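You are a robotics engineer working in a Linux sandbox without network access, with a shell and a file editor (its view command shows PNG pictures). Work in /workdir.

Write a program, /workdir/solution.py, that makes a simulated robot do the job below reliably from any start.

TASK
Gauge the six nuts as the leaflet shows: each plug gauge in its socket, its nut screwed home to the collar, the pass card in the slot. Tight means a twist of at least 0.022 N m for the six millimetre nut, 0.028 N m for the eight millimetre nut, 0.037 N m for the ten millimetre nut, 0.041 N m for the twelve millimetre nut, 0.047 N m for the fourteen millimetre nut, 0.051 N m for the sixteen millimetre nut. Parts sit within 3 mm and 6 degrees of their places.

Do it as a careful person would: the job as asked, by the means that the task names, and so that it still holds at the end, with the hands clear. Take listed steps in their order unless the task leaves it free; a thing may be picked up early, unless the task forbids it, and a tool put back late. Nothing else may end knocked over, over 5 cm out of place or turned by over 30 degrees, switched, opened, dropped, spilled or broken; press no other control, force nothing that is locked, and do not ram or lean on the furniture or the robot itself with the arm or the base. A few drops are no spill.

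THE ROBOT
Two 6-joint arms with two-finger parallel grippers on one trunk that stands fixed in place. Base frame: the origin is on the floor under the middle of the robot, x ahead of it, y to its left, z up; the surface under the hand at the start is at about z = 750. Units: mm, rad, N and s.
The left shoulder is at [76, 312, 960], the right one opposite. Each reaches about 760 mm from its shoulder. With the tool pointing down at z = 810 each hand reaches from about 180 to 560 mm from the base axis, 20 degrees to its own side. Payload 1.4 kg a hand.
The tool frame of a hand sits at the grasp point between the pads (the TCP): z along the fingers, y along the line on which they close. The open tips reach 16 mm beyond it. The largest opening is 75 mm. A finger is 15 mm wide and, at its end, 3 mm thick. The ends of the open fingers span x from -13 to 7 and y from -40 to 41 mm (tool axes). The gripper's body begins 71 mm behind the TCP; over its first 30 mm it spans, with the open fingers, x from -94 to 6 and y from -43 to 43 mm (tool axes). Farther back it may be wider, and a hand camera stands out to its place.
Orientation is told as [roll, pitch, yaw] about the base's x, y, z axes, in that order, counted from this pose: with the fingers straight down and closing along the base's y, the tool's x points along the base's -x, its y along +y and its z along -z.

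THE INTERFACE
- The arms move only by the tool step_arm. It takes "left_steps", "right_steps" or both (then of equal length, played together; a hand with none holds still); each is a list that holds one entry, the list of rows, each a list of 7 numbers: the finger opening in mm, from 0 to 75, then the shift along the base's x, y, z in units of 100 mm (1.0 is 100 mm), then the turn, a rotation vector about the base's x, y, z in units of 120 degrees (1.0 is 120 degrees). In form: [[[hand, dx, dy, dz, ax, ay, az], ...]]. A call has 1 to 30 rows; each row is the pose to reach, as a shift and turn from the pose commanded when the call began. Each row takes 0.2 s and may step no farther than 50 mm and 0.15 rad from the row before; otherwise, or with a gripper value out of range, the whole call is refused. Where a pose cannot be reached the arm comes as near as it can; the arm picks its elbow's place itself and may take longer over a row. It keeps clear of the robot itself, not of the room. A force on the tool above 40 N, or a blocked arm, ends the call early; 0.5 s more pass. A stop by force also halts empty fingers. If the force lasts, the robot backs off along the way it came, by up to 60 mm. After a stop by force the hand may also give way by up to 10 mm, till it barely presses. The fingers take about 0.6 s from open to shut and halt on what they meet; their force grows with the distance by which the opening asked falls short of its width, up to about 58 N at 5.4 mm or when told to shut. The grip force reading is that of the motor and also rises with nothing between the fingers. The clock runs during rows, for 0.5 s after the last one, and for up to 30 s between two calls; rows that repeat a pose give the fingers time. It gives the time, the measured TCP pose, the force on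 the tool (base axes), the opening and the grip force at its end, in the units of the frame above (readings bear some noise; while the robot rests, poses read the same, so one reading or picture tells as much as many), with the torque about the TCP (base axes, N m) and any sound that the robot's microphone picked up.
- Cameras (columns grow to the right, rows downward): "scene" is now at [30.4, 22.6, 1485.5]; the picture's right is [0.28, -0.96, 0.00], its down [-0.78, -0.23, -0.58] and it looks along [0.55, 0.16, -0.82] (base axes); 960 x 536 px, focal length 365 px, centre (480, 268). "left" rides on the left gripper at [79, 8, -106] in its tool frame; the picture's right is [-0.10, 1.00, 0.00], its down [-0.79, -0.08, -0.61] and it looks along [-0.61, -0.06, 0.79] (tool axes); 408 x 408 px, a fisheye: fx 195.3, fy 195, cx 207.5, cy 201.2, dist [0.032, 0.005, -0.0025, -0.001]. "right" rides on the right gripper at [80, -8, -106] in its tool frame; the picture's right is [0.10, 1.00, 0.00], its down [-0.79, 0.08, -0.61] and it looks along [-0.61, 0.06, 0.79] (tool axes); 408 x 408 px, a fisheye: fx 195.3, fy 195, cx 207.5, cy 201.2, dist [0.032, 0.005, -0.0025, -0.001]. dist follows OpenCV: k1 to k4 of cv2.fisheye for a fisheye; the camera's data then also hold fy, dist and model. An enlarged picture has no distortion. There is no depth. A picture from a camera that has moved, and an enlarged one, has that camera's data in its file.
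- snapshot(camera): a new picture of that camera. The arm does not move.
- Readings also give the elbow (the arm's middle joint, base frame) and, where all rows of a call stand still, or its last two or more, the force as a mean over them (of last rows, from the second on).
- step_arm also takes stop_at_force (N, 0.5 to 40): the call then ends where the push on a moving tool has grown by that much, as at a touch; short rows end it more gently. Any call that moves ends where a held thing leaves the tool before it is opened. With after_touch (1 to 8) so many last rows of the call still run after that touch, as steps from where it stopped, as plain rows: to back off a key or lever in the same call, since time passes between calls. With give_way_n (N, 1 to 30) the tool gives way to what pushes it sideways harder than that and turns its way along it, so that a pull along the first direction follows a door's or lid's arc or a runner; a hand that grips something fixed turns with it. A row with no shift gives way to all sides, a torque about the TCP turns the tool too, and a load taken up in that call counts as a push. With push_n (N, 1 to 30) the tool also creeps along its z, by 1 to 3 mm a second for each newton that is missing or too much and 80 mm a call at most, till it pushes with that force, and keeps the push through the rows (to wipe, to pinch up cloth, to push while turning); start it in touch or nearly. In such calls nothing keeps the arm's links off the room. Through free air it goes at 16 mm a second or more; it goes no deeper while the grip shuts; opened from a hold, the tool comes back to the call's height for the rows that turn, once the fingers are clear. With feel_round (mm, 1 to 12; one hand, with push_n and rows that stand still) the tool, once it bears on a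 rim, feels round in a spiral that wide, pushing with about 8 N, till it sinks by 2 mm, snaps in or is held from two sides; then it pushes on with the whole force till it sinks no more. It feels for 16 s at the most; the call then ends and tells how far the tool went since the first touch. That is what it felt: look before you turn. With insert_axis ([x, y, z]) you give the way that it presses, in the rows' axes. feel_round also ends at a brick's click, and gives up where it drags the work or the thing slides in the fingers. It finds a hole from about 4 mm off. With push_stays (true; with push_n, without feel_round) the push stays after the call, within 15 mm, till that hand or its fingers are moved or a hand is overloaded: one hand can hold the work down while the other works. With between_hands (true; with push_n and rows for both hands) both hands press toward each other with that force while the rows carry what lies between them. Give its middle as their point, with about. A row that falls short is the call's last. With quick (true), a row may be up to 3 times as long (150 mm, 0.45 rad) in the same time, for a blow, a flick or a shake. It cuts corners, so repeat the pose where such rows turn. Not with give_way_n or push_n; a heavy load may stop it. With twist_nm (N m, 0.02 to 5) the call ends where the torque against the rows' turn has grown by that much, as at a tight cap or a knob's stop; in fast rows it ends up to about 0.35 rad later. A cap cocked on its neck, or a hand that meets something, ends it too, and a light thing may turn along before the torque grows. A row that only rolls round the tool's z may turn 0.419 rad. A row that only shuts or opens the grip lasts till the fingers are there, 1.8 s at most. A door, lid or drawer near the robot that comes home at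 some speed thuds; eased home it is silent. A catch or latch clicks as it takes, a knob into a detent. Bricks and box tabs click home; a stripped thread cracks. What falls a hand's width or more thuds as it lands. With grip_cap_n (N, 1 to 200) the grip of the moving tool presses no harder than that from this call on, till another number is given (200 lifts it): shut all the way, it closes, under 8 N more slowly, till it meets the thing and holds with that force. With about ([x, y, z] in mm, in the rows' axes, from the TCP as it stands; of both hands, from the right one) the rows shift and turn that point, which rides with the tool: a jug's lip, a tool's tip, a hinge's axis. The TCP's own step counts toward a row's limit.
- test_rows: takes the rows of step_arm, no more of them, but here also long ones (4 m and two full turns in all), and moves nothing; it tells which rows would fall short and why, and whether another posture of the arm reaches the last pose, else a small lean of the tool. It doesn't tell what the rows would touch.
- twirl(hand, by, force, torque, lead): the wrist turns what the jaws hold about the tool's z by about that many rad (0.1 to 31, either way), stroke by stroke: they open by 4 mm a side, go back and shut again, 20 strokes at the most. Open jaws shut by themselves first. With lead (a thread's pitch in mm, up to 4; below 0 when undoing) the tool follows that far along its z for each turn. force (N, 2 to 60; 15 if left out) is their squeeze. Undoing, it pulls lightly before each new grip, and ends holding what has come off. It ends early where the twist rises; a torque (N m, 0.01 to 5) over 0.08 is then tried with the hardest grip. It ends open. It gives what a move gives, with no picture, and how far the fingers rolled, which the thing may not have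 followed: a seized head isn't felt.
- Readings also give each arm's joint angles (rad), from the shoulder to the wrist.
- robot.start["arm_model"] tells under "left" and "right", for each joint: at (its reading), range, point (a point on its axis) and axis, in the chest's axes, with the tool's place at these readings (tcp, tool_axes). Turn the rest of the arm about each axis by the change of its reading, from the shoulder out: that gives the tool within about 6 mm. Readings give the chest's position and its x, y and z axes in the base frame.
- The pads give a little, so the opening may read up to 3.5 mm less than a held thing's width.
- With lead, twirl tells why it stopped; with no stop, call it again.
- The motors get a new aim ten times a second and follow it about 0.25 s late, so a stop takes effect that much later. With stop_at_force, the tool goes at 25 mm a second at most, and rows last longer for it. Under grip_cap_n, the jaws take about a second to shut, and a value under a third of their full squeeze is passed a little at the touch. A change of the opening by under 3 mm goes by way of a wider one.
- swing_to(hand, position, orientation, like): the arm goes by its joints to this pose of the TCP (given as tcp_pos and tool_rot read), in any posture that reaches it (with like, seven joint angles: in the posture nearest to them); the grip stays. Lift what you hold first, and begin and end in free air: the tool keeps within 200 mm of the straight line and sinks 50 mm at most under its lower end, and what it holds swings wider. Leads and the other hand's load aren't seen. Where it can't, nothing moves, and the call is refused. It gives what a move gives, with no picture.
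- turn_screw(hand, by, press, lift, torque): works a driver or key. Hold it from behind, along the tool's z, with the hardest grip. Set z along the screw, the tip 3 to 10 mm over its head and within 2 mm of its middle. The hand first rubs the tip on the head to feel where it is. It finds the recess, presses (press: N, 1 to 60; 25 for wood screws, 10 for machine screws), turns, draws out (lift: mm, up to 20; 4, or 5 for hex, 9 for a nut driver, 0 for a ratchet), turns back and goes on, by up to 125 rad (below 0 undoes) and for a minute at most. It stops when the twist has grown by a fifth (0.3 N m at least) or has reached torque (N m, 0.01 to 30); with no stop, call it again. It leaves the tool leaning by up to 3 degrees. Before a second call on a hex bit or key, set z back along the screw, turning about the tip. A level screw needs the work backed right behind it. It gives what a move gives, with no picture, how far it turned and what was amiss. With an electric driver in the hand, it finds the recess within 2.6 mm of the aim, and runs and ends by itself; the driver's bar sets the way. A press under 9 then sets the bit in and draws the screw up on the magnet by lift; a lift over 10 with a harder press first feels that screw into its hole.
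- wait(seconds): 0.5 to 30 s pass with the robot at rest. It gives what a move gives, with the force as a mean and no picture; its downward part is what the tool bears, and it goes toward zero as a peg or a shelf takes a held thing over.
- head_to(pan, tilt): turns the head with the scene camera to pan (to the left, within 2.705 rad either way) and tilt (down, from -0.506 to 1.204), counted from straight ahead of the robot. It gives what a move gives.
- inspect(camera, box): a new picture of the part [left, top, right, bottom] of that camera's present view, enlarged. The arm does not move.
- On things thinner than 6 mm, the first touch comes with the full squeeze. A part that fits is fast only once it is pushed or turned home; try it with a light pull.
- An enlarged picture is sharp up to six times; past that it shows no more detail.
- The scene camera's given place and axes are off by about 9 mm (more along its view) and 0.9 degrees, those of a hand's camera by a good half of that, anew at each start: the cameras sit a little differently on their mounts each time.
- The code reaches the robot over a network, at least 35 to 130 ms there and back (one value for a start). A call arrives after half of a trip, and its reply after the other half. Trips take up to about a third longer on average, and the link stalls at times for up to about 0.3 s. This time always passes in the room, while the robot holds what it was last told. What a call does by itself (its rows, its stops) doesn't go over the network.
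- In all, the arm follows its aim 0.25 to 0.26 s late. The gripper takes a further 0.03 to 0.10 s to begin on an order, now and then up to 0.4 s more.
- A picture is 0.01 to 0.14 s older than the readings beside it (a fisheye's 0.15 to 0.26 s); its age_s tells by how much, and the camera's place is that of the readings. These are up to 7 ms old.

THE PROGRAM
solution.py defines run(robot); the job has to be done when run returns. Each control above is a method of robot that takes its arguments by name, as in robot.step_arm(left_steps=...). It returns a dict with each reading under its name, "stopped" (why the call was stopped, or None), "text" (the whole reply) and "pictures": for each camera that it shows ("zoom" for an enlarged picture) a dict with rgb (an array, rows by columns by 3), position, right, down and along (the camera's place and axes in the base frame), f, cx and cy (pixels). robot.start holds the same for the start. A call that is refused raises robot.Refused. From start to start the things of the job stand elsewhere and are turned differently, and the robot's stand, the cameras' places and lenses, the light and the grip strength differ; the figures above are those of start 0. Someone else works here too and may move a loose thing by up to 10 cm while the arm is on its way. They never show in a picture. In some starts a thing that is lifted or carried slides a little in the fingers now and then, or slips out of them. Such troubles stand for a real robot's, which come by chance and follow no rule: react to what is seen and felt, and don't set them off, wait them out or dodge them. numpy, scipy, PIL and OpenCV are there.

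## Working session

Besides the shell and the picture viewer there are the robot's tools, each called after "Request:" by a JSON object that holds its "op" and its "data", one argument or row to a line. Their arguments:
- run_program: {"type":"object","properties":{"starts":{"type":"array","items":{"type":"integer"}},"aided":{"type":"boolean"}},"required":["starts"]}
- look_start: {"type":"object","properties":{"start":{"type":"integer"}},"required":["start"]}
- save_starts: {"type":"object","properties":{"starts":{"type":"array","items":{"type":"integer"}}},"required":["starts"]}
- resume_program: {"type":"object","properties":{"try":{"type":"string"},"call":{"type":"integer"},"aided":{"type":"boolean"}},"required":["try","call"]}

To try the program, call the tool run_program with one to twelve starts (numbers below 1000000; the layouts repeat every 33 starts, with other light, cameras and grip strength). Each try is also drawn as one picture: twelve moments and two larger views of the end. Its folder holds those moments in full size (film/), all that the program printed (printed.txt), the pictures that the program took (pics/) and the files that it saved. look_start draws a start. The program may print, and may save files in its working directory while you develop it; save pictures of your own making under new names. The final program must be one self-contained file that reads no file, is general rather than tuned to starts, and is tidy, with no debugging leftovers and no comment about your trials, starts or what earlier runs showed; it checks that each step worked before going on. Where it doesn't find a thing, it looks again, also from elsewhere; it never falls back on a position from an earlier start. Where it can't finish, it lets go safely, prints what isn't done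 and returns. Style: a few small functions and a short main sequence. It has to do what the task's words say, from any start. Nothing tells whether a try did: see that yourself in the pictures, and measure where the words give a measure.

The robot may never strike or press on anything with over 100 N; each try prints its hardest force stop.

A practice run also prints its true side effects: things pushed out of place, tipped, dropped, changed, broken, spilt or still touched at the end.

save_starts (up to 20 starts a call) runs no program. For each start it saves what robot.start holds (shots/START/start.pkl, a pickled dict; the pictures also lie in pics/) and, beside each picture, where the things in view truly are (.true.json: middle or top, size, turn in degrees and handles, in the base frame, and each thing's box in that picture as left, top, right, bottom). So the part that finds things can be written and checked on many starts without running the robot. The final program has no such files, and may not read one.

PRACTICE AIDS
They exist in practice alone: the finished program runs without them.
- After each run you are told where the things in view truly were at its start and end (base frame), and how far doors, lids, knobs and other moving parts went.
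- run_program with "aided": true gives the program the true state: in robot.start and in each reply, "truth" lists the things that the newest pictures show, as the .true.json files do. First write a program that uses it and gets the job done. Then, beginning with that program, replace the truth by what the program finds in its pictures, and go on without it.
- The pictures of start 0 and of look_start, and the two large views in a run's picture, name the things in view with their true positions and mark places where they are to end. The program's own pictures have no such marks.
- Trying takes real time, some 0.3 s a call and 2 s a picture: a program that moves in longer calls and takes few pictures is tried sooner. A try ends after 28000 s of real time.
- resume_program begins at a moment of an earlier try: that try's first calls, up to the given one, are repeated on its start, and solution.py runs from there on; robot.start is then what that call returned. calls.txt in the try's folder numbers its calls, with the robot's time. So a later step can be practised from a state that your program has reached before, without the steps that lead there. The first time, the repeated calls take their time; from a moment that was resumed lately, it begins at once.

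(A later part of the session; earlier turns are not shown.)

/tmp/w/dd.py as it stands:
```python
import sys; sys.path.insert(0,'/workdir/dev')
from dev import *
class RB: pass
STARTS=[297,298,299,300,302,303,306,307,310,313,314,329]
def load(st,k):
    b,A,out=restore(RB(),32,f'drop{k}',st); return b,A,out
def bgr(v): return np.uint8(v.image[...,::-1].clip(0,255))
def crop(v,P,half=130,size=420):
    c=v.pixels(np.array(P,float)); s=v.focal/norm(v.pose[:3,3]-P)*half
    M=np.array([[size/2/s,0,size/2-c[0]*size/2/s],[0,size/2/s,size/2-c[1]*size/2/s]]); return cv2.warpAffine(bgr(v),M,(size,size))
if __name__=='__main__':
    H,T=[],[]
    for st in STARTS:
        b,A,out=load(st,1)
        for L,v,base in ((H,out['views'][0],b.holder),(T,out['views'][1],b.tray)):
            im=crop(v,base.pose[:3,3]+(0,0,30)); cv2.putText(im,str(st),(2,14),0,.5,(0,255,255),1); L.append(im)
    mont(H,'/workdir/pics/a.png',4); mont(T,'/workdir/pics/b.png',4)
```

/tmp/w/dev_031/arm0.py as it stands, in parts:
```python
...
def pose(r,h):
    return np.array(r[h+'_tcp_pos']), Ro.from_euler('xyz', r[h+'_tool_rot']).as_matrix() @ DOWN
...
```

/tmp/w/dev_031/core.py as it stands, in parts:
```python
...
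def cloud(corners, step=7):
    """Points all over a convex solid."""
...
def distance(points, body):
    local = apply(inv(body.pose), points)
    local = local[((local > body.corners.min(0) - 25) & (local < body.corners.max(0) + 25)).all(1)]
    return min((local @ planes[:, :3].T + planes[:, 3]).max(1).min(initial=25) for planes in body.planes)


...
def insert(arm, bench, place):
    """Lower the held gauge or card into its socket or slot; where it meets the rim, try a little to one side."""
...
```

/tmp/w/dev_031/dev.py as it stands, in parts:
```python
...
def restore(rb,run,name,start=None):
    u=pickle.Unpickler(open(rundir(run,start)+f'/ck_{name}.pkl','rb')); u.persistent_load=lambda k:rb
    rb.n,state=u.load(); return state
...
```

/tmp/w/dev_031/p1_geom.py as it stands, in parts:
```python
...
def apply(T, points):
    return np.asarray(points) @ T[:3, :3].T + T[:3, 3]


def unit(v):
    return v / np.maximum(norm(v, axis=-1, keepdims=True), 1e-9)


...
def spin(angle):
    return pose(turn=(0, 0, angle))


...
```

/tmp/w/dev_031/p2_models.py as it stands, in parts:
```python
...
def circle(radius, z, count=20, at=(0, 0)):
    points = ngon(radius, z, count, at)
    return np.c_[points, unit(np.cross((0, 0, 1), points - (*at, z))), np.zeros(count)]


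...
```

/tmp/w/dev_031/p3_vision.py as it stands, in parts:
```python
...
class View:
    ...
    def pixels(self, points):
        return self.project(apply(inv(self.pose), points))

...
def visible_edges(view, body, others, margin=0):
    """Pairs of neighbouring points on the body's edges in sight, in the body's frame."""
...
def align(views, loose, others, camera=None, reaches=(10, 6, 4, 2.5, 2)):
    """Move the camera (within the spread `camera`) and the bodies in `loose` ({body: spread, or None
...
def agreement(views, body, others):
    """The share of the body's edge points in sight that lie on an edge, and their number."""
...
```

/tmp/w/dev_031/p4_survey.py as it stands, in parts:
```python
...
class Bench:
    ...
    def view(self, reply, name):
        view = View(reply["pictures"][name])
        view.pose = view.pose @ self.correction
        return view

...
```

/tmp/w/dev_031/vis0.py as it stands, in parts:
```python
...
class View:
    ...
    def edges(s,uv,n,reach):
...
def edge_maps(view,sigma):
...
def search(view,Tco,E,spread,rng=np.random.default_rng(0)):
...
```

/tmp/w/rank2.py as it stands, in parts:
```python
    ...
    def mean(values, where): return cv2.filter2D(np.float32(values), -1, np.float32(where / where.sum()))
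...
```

View /workdir/pics/a.png

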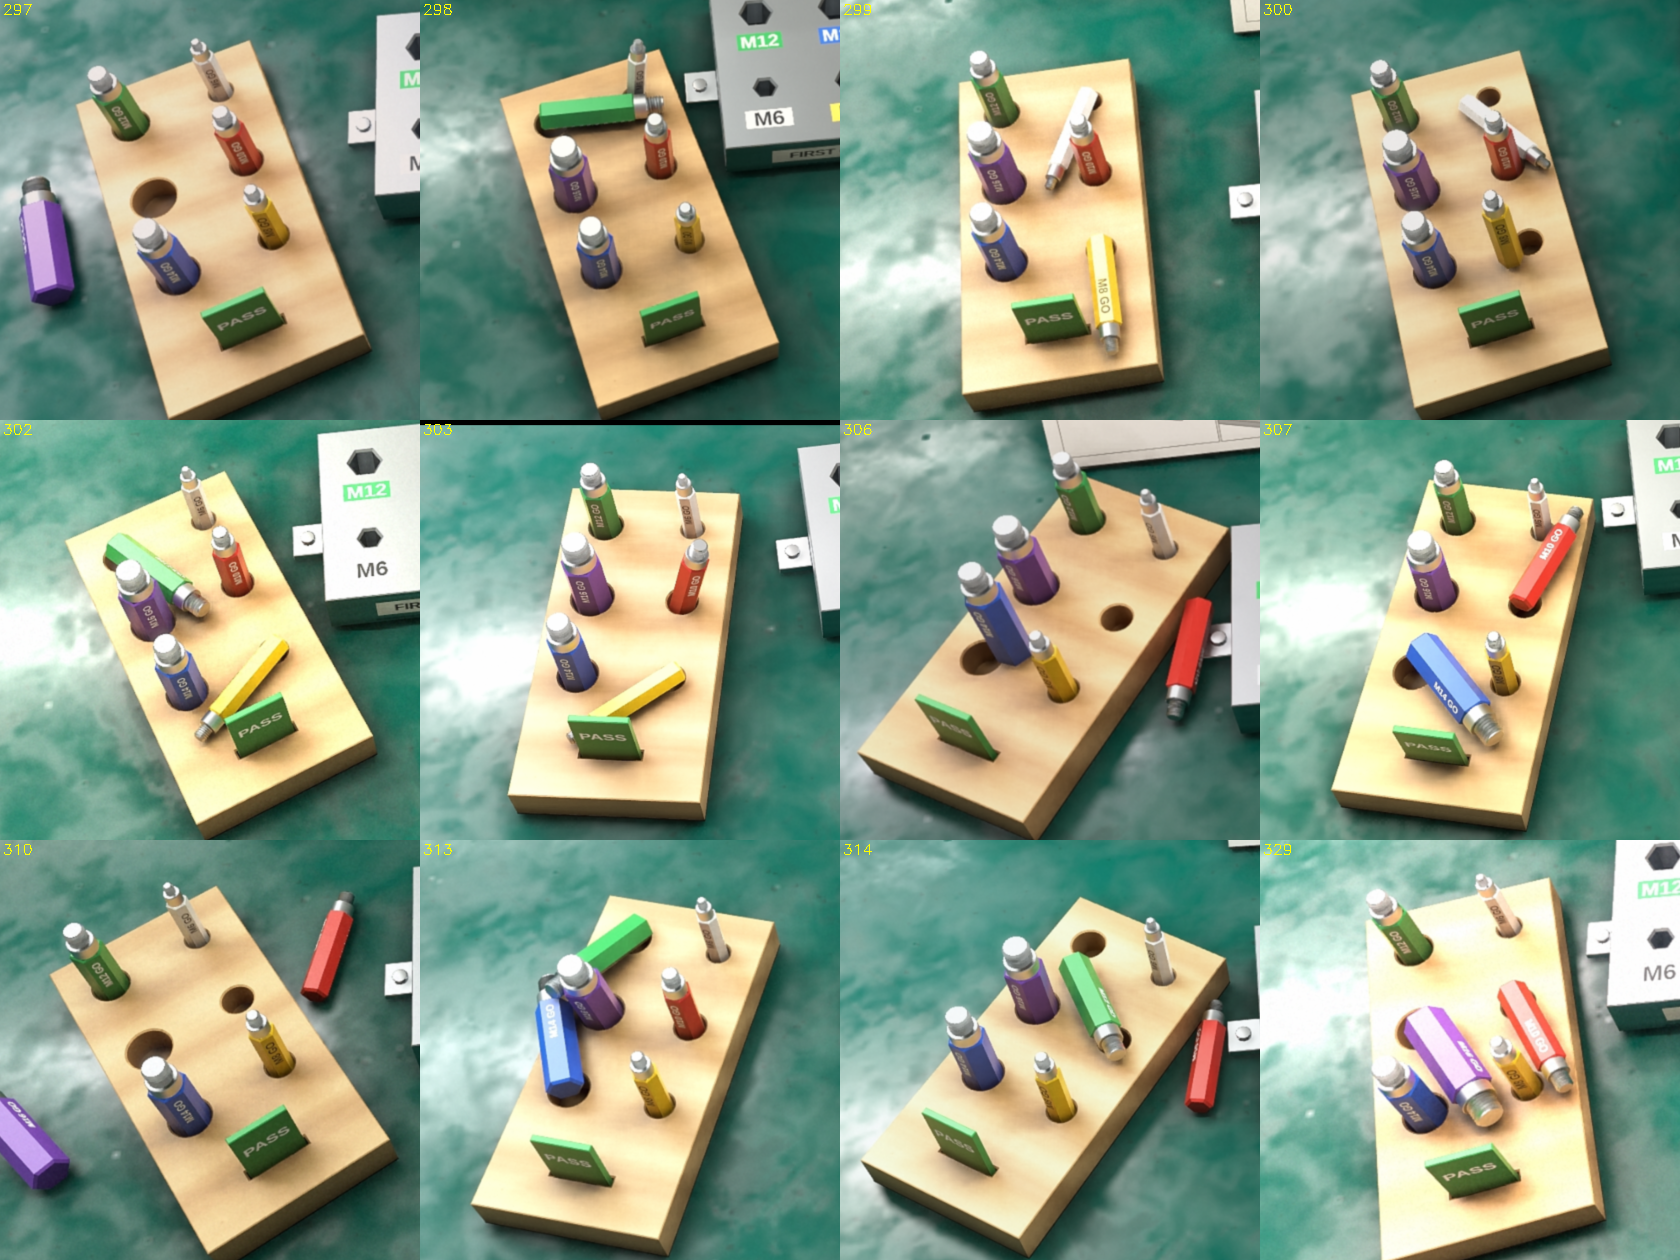

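View /workdir/pics/b.png

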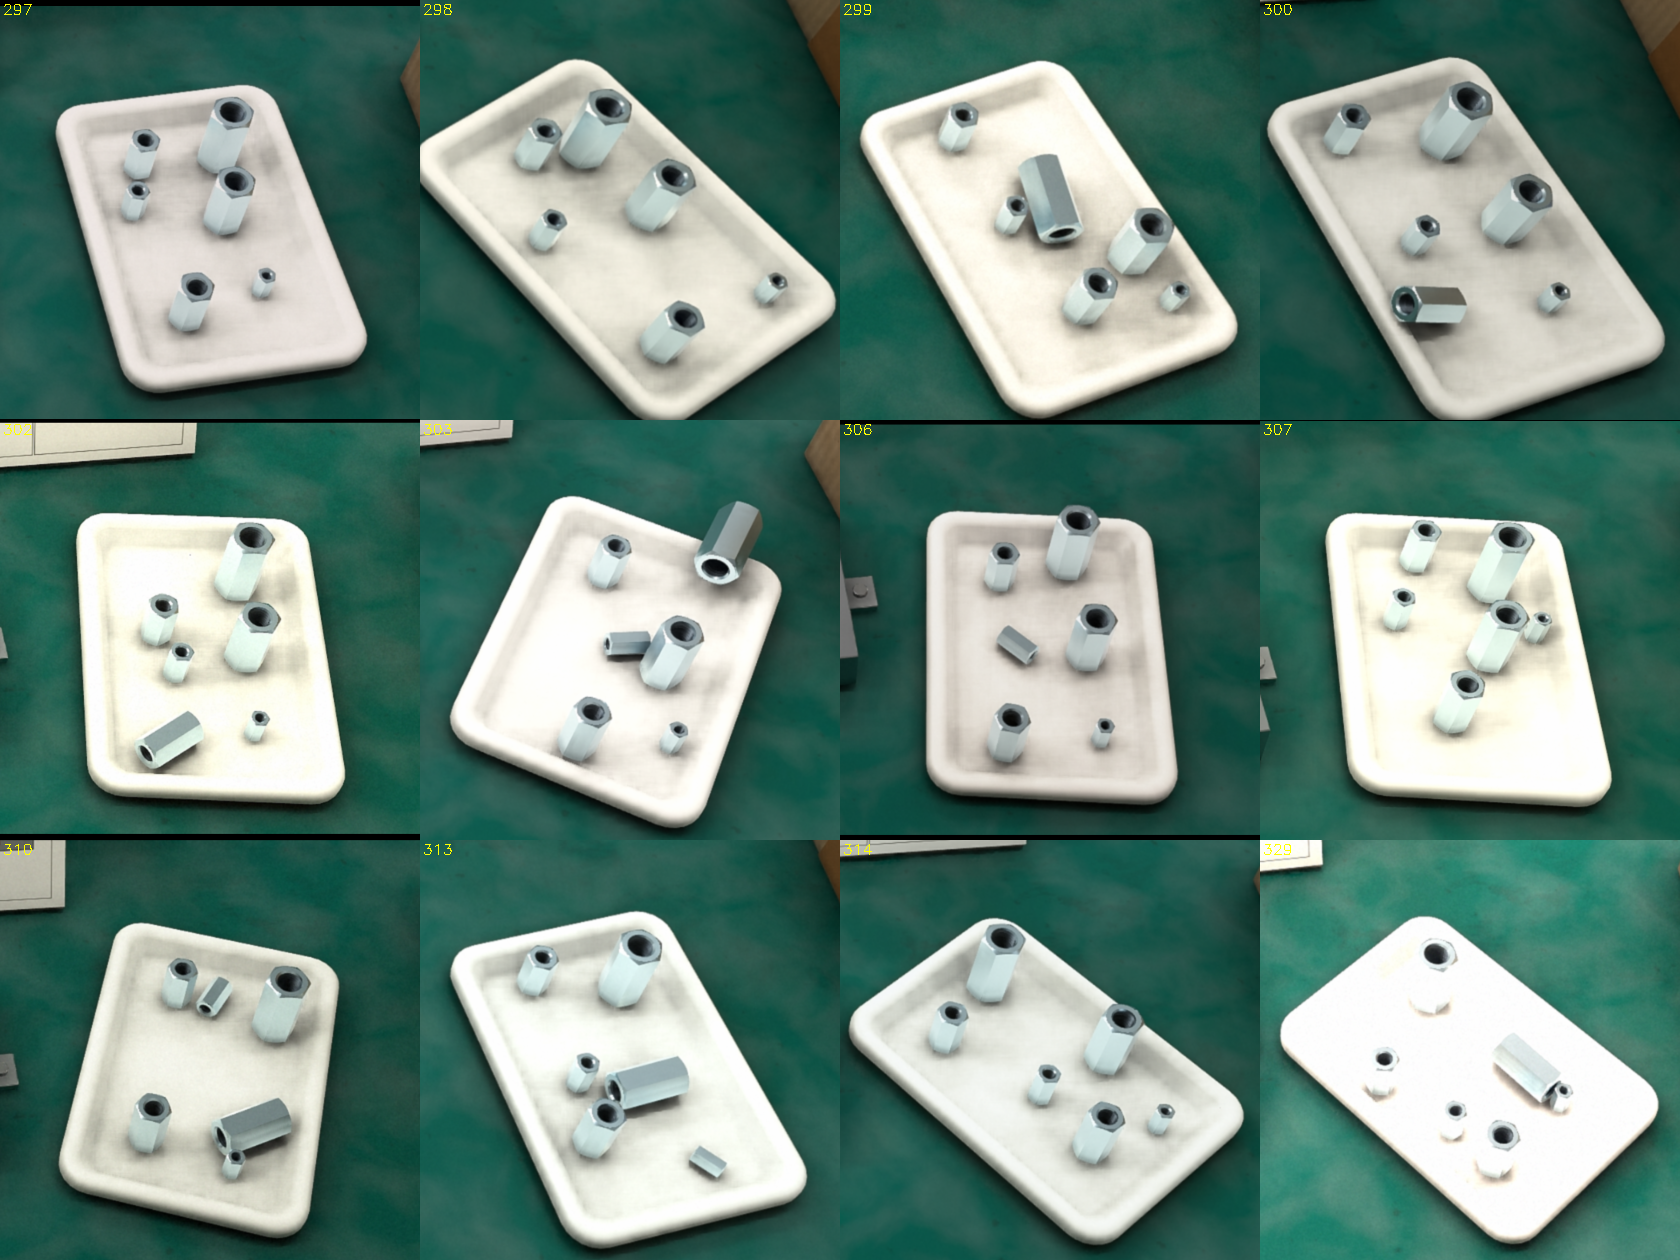

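```bash
cd /tmp/w; cat > seek1.py <<'E'
from dd import *
def axis_turns(part):
    step=min(6/part.length*2,.3)
    for tilt in np.array([0,20,40,60,75,90])*DEG:
        for heading in np.linspace(0,2*np.pi,int(2*np.pi*np.sin(tilt)/step)+1,endpoint=False):
            yield spin(heading)@pose(turn=(tilt,0,0))@up(-part.length/2)
def on_ray(view,pixel,height):
    eye=view.pose[:3,3]; ray=view.pose[:3,:3]@(*((pixel-view.centre)/view.focal),1)
    return eye+ray*(height-eye[2])/ray[2]
def guesses(view,part,count=10,stride=3,power=.5):
    scale=view.focal/800
    maps=np.pad(view.edge_maps(max(1.3*scale,2)),((0,0),(300,300),(300,300)))
    W,H=view.size; middle=on_ray(view,view.size/2,TABLE+25); turns=list(axis_turns(part)); scores=[]
    for turn in turns:
        part.pose=pose(middle)@turn
        a,b=(view.pixels(apply(part.pose,p)) for p in visible_edges(view,part,[]))
        facing=np.round(np.arctan2(a[...,0]-b[...,0],b[...,1]-a[...,1])*8/np.pi).astype(int)%8
        a=np.round(a-view.size/2+300).astype(int)
        keep=np.unique(np.c_[a//(3*scale),facing],axis=0,return_index=True)[1]
        scores.append(sum(maps[k,v:v+H:stride,u:u+W:stride] for (u,v),k in zip(a[keep],facing[keep]))/len(keep)**power)
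    scores=np.array(scores); best=scores.max(0); which=scores.argmax(0); out=[]
    for _ in range(count):
        v,u=np.unravel_index(best.argmax(),best.shape)
        out.append((best[v,u],pose(on_ray(view,np.array([u,v])*stride,TABLE+25))@turns[which[v,u]]))
        cv2.circle(best,(int(u),int(v)),int(part.width*.4*scale/stride)+1,-9,-1)
    return out
def rest_on(view,part,bases):
    ray=unit(apply(part.pose,(0,0,part.length/2))-view.pose[:3,3]); pts=cloud(part.corners,4) if False else part.cloud
    for s in np.arange(-60,60,.5):
        P=apply(part.pose,pts)+s*ray
        if min(P[:,2].min()-TABLE,*(distance(P,b) for b in bases))<0: break
    part.pose=pose(s*ray)@part.pose
def seek(view,bench,part):
    part.cloud=np.vstack([part.corners,part.edges[part.edges[:,6]==0,:3]]); part.pivot=part.length/2
    bases=(bench.fixture,bench.holder,bench.tray); trials=[]
    for rank,(sc,place) in enumerate(guesses(view,part)):
        part.pose=place; rest_on(view,part,bases); place=part.pose
        for roll in (0,20,40):
            part.pose=place@spin(roll*DEG)
            part.pose=search(view,[part],bench.things,part.pose@up(part.pivot),(1.5,1.5,1.5,.1,.1,.1),(3,2))@part.pose if roll==0 and False else part.pose
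            align([view],{part:(2,2,2,.15,.15,.2)},bench.things,reaches=(8,5,3))
            rest_on(view,part,bases)
            align([view],{part:(1,1,1,.1,.1,.2)},bench.things,reaches=(3,2,2))
            q,n=agreement([view],part,bench.things); trials.append((q*min(n/60,1),rank,part.pose,n))
    return sorted(trials,key=lambda t:-t[0])
def truth_of(out,part): return [t for t in out['truth'] if t['name'].startswith(tname(part))][0]
def tname(part):
    n=part.name
    return NAMES[part.size]+' plug' if 'gauge' in n else WORDS[part.size]+' milli'
if __name__=='__main__':
  ims=[]
  for st in map(int,sys.argv[1:]):
    for k in (0,1):
        b,A,out=load(st,k)
        for name in out['parts']:
            part=[t for t in b.things if t.name==name][0]; t=truth_of(out,part); v=out['views']['nut' in name]; t0=time.time()
            T=seek(v,b,part); part.pose=T[0][2]; c=apply(part.pose,(0,0,part.length/2))
            wrong=[x[0] for x in T if norm(apply(x[2],(0,0,part.length/2))-c)>10]
            print(st,name,'q%.2f rank %d n%d'%(T[0][0],T[0][1],T[0][3]),'next %.2f'%max(wrong+[0]),'err',c-t['centre'],'tilt %.0f'%(np.arccos(part.pose[2,2])/DEG),t['tilt'],'%.1fs'%(time.time()-t0),flush=True)
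            part.pose=None
E
(python3 seek1.py 297 298 299 300 302 303 > s1a.txt 2>&1 &); python3 seek1.py 306 307 310 313 314 329 > s1b.txt 2>&1; sleep 5; cat s1a.txt s1b.txt
```

```text
297 M8 gauge q0.73 rank 2 n112 next 0.72 err [   1.95 -140.97  -10.25] tilt 94 0 2.5s
297 M14 nut q0.85 rank 2 n107 next 0.66 err [-9.31 -0.48 -0.28] tilt 1 0 1.9s
297 M16 gauge q0.93 rank 0 n104 next 0.70 err [-5.29 -0.53  0.69] tilt 91 90 2.4s
297 M6 nut q0.64 rank 8 n75 next 0.59 err [216.86 130.99  -3.43] tilt 64 0 1.6s
298 M12 gauge q0.88 rank 0 n113 next 0.69 err [ -0.27 -13.61   1.83] tilt 93 90 2.2s
298 M10 nut q0.79 rank 7 n109 next 0.74 err [ -7.81 -14.78   0.15] tilt 0 0 1.8s
298 M8 gauge q0.70 rank 2 n132 next 0.67 err [ 94.21  36.53 -10.09] tilt 90 6 2.2s
298 M12 nut q0.86 rank 0 n107 next 0.64 err [ -8.04 -11.8   -0.07] tilt 0 0 1.7s
299 M6 gauge q0.70 rank 0 n112 next 0.61 err [-119.25 -196.3     2.75] tilt 100 90 2.1s
299 M6 nut q0.85 rank 4 n110 next 0.79 err [110.17 258.29  29.73] tilt 42 0 1.5s
299 M8 gauge q0.77 rank 3 n134 next 0.71 err [ -4.78 -12.96   1.47] tilt 93 90 2.2s
299 M16 nut q0.89 rank 0 n84 next 0.68 err [ -7.97 -10.78   0.6 ] tilt 91 90 1.6s
300 M8 gauge q0.74 rank 1 n140 next 0.73 err [ 132.29 -161.48  -57.32] tilt 90 0 2.0s
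300 M14 nut q0.75 rank 1 n109 next 0.53 err [-18.33  -9.2    0.48] tilt 4 0 1.6s
300 M6 gauge q0.61 rank 6 n122 next 0.60 err [  44.79 -192.25  -23.58] tilt 96 90 2.1s
300 M12 nut q0.91 rank 0 n111 next 0.62 err [-18.08  -8.17  -0.05] tilt 67 66 1.5s
302 M12 gauge q0.72 rank 1 n135 next 0.66 err [ -42.21 -236.12   -9.16] tilt 88 90 2.1s
302 M10 nut q0.90 rank 2 n110 next 0.68 err [ -3.62 -13.11  -0.11] tilt 0 0 1.5s
302 M8 gauge q0.78 rank 9 n134 next 0.75 err [  28.79 -158.47   24.21] tilt 40 90 1.9s
302 M12 nut q0.73 rank 0 n95 next 0.63 err [ -9.28 -10.62   7.3 ] tilt 66 90 1.6s
303 M8 gauge q0.74 rank 9 n93 next 0.64 err [  32.88 -193.64   19.69] tilt 57 90 2.1s
303 M16 nut q0.96 rank 0 n110 next 0.74 err [16.45  7.62 -0.32] tilt 91 90 1.7s
303 M10 gauge q0.68 rank 8 n106 next 0.63 err [ -36.04 -145.06   -3.99] tilt 59 15 2.1s
303 M8 nut q0.84 rank 8 n80 next 0.76 err [12.89  5.76  1.17] tilt 79 90 1.5s
306 M10 gauge q0.61 rank 0 n122 next 0.61 err [ -67.72 -105.15   25.51] tilt 88 95 2.5s
306 M8 nut q0.84 rank 4 n133 next 0.74 err [-9.11 -2.58  1.47] tilt 77 90 1.8s
306 M14 gauge q0.94 rank 0 n125 next 0.62 err [-10.97  -3.75  -0.25] tilt 1 0 2.4s
306 M6 nut q0.78 rank 0 n106 next 0.47 err [ 61.79 211.02  30.06] tilt 36 0 1.6s
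307 M10 gauge q0.89 rank 4 n107 next 0.71 err [-11.69   7.84   0.79] tilt 89 90 2.4s
307 M10 nut q0.57 rank 9 n110 next 0.54 err [-156.92  203.8    17.61] tilt 36 0 1.8s
307 M14 gauge q0.96 rank 0 n132 next 0.80 err [-11.49   6.66   1.3 ] tilt 88 90 2.3s
307 M14 nut q0.95 rank 1 n109 next 0.65 err [-10.41   7.15  -0.34] tilt 1 0 1.7s
310 M10 gauge q0.82 rank 2 n105 next 0.75 err [-0.15 -2.87  1.33] tilt 92 90 2.0s
310 M14 nut q0.91 rank 0 n78 next 0.86 err [-0.5  -2.66  1.53] tilt 85 90 1.6s
310 M16 gauge q0.98 rank 0 n98 next 0.80 err [ 0.69 -2.98  0.94] tilt 91 90 2.1s
310 M8 nut q0.91 rank 3 n90 next 0.77 err [ 1.19 -3.83 -0.58] tilt 90 90 1.5s
313 M14 gauge q0.97 rank 0 n100 next 0.72 err [-2.77 -2.77  0.8 ] tilt 92 90 2.0s
313 M6 nut q0.96 rank 1 n132 next 0.71 err [-11.49  -0.6    0.33] tilt 91 90 1.5s
313 M12 gauge q0.70 rank 6 n105 next 0.70 err [-58.25 -94.21 -10.8 ] tilt 87 73 2.0s
313 M14 nut q0.86 rank 0 n96 next 0.65 err [-11.83  -1.73   0.26] tilt 90 90 1.5s
314 M10 gauge q0.61 rank 9 n134 next 0.59 err [-76.78 -98.03  50.08] tilt 40 90 1.8s
314 M8 nut q0.68 rank 3 n103 next 0.64 err [ 57.   229.18  30.08] tilt 46 0 1.4s
314 M12 gauge q0.93 rank 0 n132 next 0.73 err [-2.7  11.18  1.25] tilt 89 90 1.8s
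314 M12 nut q0.81 rank 1 n110 next 0.67 err [ 0.23 11.12  0.02] tilt 0 0 1.6s
329 M10 gauge q0.97 rank 0 n132 next 0.69 err [-1.89 10.19  1.34] tilt 89 90 2.3s
329 M12 nut q0.74 rank 9 n105 next 0.62 err [ 25.05 209.51  20.86] tilt 36 0 1.6s
329 M16 gauge q0.95 rank 6 n132 next 0.67 err [-1.79 10.66  1.37] tilt 89 90 2.2s
329 M14 nut q0.89 rank 0 n88 next 0.69 err [-0.32 10.61  0.82] tilt 87 90 1.7s
```

```bash
cd /tmp/w; cat > mkset.py <<'E'
from dd import *
def tname(part):
    n=part.name
    return NAMES[part.size]+' plug' if 'gauge' in n else WORDS[part.size]+' milli'
S=[]
for st in STARTS:
    b0,_=restore(RB(),32,'survey',st)
    for k in (0,1):
        b,A,out=load(st,k); b.wide=None; b.robot=None
        for a in A: a.robot=None; a.lens.image=None
        tr=lambda w:[t for t in out['truth'] if w in t['name']]
        # frame offset from the standing gauges and nuts
        P=[(apply(p.pose,(0,0,p.length/2)),tr(tname(p))[0]['centre']) for p in b.in_holder[1:]+b.on_tray if tr(tname(p))]
        a,c=np.array(P,float).transpose(1,0,2); M=np.eye(4)
        for it in range(4):
            w=norm(apply(M,c)-a,axis=1)<(99,6,2.5,2)[it]; R,_=Rotation.align_vectors((a[w]-a[w].mean(0))*(1,1,0),(c[w]-c[w].mean(0))*(1,1,0))
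            ang=np.arctan2(*(lambda x,y:((x[:,0]*y[:,1]-x[:,1]*y[:,0]).sum(),(x[:,:2]*y[:,:2]).sum()))(c[w]-c[w].mean(0),a[w]-a[w].mean(0)))
            M=pose(a[w].mean(0)*(1,1,0),(0,0,ang))@pose(-c[w].mean(0)*(1,1,0))
        for name in out['parts']:
            part=[t for t in b.things if t.name==name][0]; t=tr(tname(part))[0]
            V=[out['views']['nut' in name],out['hand'][name+' head']]; H=out['hand'][name]
            for v in V+sum(H,[]): v.image=np.float16(v.image)
            S.append(dict(st=st,k=k,name=name,b=b,A=A,views=V,hand=H,centre=apply(M,t['centre']),tilt=t['tilt'],yaw=t['yaw'],origin=part.origin))
        print(st,k,w.sum(),len(w),[len(s['hand']) for s in S[-2:]])
pickle.dump(S,open('drops.pkl','wb'))
E
python3 mkset.py; ls -la drops.pkl; free -g | head -2
```

```text
297 0 10 10 [2, 1]
297 1 8 8 [2, 2]
298 0 9 10 [1, 2]
298 1 7 8 [2, 2]
299 0 10 10 [0, 2]
299 1 7 8 [2, 2]
300 0 10 10 [2, 2]
300 1 8 8 [1, 2]
302 0 10 10 [1, 0]
302 1 8 8 [2, 2]
303 0 10 10 [2, 0]
303 1 8 8 [0, 1]
306 0 10 10 [0, 1]
306 1 8 8 [0, 2]
307 0 10 10 [0, 0]
307 1 8 8 [2, 0]
310 0 9 10 [0, 2]
310 1 7 8 [2, 1]
313 0 10 10 [1, 2]
313 1 7 8 [0, 2]
314 0 10 10 [0, 1]
314 1 8 8 [0, 1]
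329 0 10 10 [2, 2]
329 1 8 8 [2, 2]
-rw-r--r-- 1 agent agent 422212658 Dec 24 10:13 drops.pkl
               total        used        free      shared  buff/cache   available
Mem:               3           0           1           0           2           3
```

```bash
cd /workdir/runs; grep -h -A0 "record\|let_fall\|FAILED" 032_start*/dbg.txt | cut -c1-150 | head; cd /tmp/w; python3 - <<'E'
import pickle,sys,os
sys.path.insert(0,'/workdir/dev')
from dd import *
S=pickle.load(open('drops.pkl','rb')); os.makedirs('drops',exist_ok=True)
for i,s in enumerate(S): pickle.dump(s,open(f'drops/{i:02d}.pkl','wb'))
os.remove('drops.pkl')
E
cat > seek2.py <<'E'
from dd import *
def case(i):
    s=pickle.load(open(f'/tmp/w/drops/{i:02d}.pkl','rb'))
    for v in s['views']+sum(s['hand'],[]): v.image=np.float32(v.image)
    s['part']=[t for t in s['b'].things if t.name==s['name']][0]; return s
def axis_turns(part):
    step=min(10/part.length,.3)
    for tilt in np.array([0,15,35,55,75,90])*DEG:
        for heading in np.linspace(0,2*np.pi,int(2*np.pi*np.sin(tilt)/step)+1,endpoint=False):
            yield spin(heading)@pose(turn=(tilt,0,0))@up(-part.length/2)
def on_ray(view,pixel,height):
    eye=view.pose[:3,3]; ray=view.pose[:3,:3]@(*((pixel-view.centre)/view.focal),1)
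    return eye+ray*(height-eye[2])/ray[2]
def guesses(view,part,things,near,count=10,stride=3,power=.5,blur=1.3,mask=1,prior=0,h=25):
    scale=view.focal/800
    maps=view.edge_maps(max(blur*scale,2))
    if mask:
        keep=np.ones(maps.shape[1:],np.float32)
        for t in things:
            if t.pose is not None and t is not part and t.name not in('holder','tray'):
                hull=cv2.convexHull(np.int32(view.pixels(apply(t.pose,t.corners)))); c=.5 if t.name=='fixture' else 0
                cv2.fillConvexPoly(keep,hull,c); cv2.polylines(keep,[hull],True,c,int(3*scale))
        maps*=keep
    maps=np.pad(maps,((0,0),(300,300),(300,300)))
    W,H=view.size; middle=np.r_[near[:2],TABLE+h]; c=view.pixels(middle); turns=list(axis_turns(part)); scores=[]
    for turn in turns:
        part.pose=pose(middle)@turn
        a,b=(view.pixels(apply(part.pose,p)) for p in visible_edges(view,part,[],300))
        facing=np.round(np.arctan2(a[...,0]-b[...,0],b[...,1]-a[...,1])*8/np.pi).astype(int)%8
        a=np.round(a-c+300).astype(int)
        keep=np.unique(np.c_[a//(3*scale),facing],axis=0,return_index=True)[1]
        scores.append(sum(maps[k,v:v+H:stride,u:u+W:stride] for (u,v),k in zip(a[keep],facing[keep]))/len(keep)**power)
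    scores=np.array(scores); best=scores.max(0); which=scores.argmax(0); out=[]
    grid=np.stack(np.meshgrid(np.arange(0,W,stride),np.arange(0,H,stride)),-1)
    if prior: best=best*np.exp(-.5*(norm(grid-c,axis=2)/scale/prior)**2)
    for _ in range(count):
        v,u=np.unravel_index(best.argmax(),best.shape)
        out.append((best[v,u],pose(on_ray(view,np.array([u,v])*stride,TABLE+h))@turns[which[v,u]]))
        cv2.circle(best,(int(u),int(v)),int(part.width*.4*scale/stride)+1,-9,-1)
    part.pose=None
    return out
if __name__=='__main__':
  for i in range(int(sys.argv[1]),48,2):
    s=case(i); v=s['views'][0]; part=s['part']; L=[]
    for kw in (dict(mask=0),dict(),dict(prior=150),dict(prior=150,power=1),dict(prior=150,blur=.8),dict(prior=150,blur=2)):
        G=guesses(v,part,s['b'].things,s['origin'][:3,3],20,**kw)
        d=[norm(v.pixels(apply(p,(0,0,part.length/2)))-v.pixels(s['centre']))/(v.focal/800) for _,p in G]
        ok=[k for k,x in enumerate(d) if x<.15*part.length+1]
        L.append('%2d(%.1f)'%(ok[0],d[ok[0]]) if ok else ' -     ')
    print(i,s['st'],'%-9s'%s['name'],'%3d'%s['tilt'],'%3.0f'%norm(s['centre'][:2]-s['origin'][:2,3]),*L,flush=True)
E
(python3 seek2.py 0 > s1a.txt 2>&1 &); python3 seek2.py 1 > s1b.txt 2>&1; sleep 25; cat s1a.txt s1b.txt
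```

```text
0 297 M8 gauge    0   1  -       -       -       -      15(0.6)  -     
2 297 M16 gauge  90  69  0(1.4)  0(1.4)  0(1.4)  0(1.4)  0(1.4)  0(1.4)
4 298 M12 gauge  90  34  0(0.2)  0(8.1)  0(8.1)  1(0.2)  1(8.1)  0(8.1)
6 298 M8 gauge    6   1  -       -      13(5.9)  8(5.9) 10(5.9)  -     
8 299 M6 gauge   90  33  -       -      17(3.1) 16(3.1) 15(3.5)  -     
10 299 M8 gauge   90  34  0(5.0)  0(5.0)  0(5.0)  0(5.0)  0(5.0)  0(6.4)
12 300 M8 gauge    0  14 11(3.1)  8(3.1)  0(3.1)  0(3.1)  0(3.1)  6(3.1)
14 300 M6 gauge   90  34  -       -       -       -       -       -     
16 302 M12 gauge  90  35 19(0.7)  2(0.9)  0(0.9)  0(0.9)  0(0.7)  0(0.9)
18 302 M8 gauge   90  32  5(6.4)  5(7.5)  1(8.9)  1(0.4)  1(0.4)  0(12.3)
20 303 M8 gauge   90  31  -       -      18(11.6)  -      10(2.2) 12(9.3)
22 303 M10 gauge  15   9 10(2.5)  -       3(1.2)  1(1.2)  0(1.2)  -     
24 306 M10 gauge  95  45  -      19(4.6)  0(4.6)  0(4.6)  0(4.6)  0(4.6)
26 306 M14 gauge   0  18  0(2.6)  0(2.6)  0(2.6)  0(2.6)  0(2.6)  0(2.6)
1 297 M14 nut     0   4  3(3.5)  0(4.5)  0(4.5)  0(4.5)  0(4.5)  0(4.5)
3 297 M6 nut      0   8 13(0.8)  4(0.8)  1(0.8)  3(1.7)  2(3.0)  -     
5 298 M10 nut     0  18  0(1.1)  0(1.1)  0(1.1)  0(1.1)  0(1.1)  2(1.1)
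7 298 M12 nut     0  11  0(0.2)  0(0.2)  0(0.2)  0(0.2)  0(0.2)  0(0.2)
9 299 M6 nut      0   5  -      13(2.4)  2(2.4)  2(0.2)  0(0.2)  -     
11 299 M16 nut    90  45  0(0.6)  0(0.6)  0(0.6)  0(0.6)  0(0.6)  0(0.6)
13 300 M14 nut     0   5  1(5.9)  0(5.9)  0(5.9)  0(5.9)  0(5.9)  0(1.1)
15 300 M12 nut    66  26  0(5.1)  0(5.1)  0(5.1)  0(5.1)  0(5.1)  0(5.1)
17 302 M10 nut     0   2  1(3.3)  0(3.3)  0(3.3)  0(3.3)  0(3.5)  0(3.3)
19 302 M12 nut    90   2  0(1.0)  0(1.0)  0(1.0)  0(1.0)  0(1.0)  0(0.9)
21 303 M16 nut    90  39  0(1.2)  0(1.2)  0(1.2)  0(1.2)  0(1.2)  0(0.8)
23 303 M8 nut     90  29  6(0.8)  3(0.8)  0(0.8)  0(3.5)  0(0.8) 13(2.0)
25 306 M8 nut     90  10  6(1.4)  0(1.4)  0(1.4)  0(2.8)  0(1.4)  1(2.8)
27 306 M6 nut      0   7 12(1.1)  4(1.1)  0(1.1) 12(1.1)  1(1.1)  -     
29 307 M10 nut     0  20  9(1.0)  1(1.0)  1(1.0)  3(2.8)  0(1.0)  8(2.8)
31 307 M14 nut     0   7  0(1.6)  0(1.6)  0(1.6)  0(1.6)  0(1.6)  2(1.6)
33 310 M14 nut    90  21  0(0.4)  0(1.2)  0(0.4)  0(0.4)  0(0.4)  0(2.5)
35 310 M8 nut     90  32  3(0.9)  0(0.9)  0(0.9)  0(0.9)  0(0.9)  1(0.9)
37 313 M6 nut     90  20  0(0.8)  0(0.8)  0(0.8)  0(0.8)  0(0.8)  0(2.4)
39 313 M14 nut    90  32  0(0.7)  0(0.7)  0(0.7)  0(0.7)  0(0.7)  0(0.7)
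41 314 M8 nut      0  11 12(0.4)  0(0.4)  0(0.4)  1(0.4)  0(0.4)  -     
43 314 M12 nut     0   9  2(0.8)  0(0.8)  0(0.8)  0(3.6)  0(0.8)  0(0.6)
45 329 M12 nut     0   8  3(5.3)  1(5.3)  1(5.3)  1(5.3)  1(5.3)  1(1.6)
47 329 M14 nut    90  27  0(0.1)  0(0.1)  0(0.1)  0(0.1)  0(0.1)  0(0.1)
```

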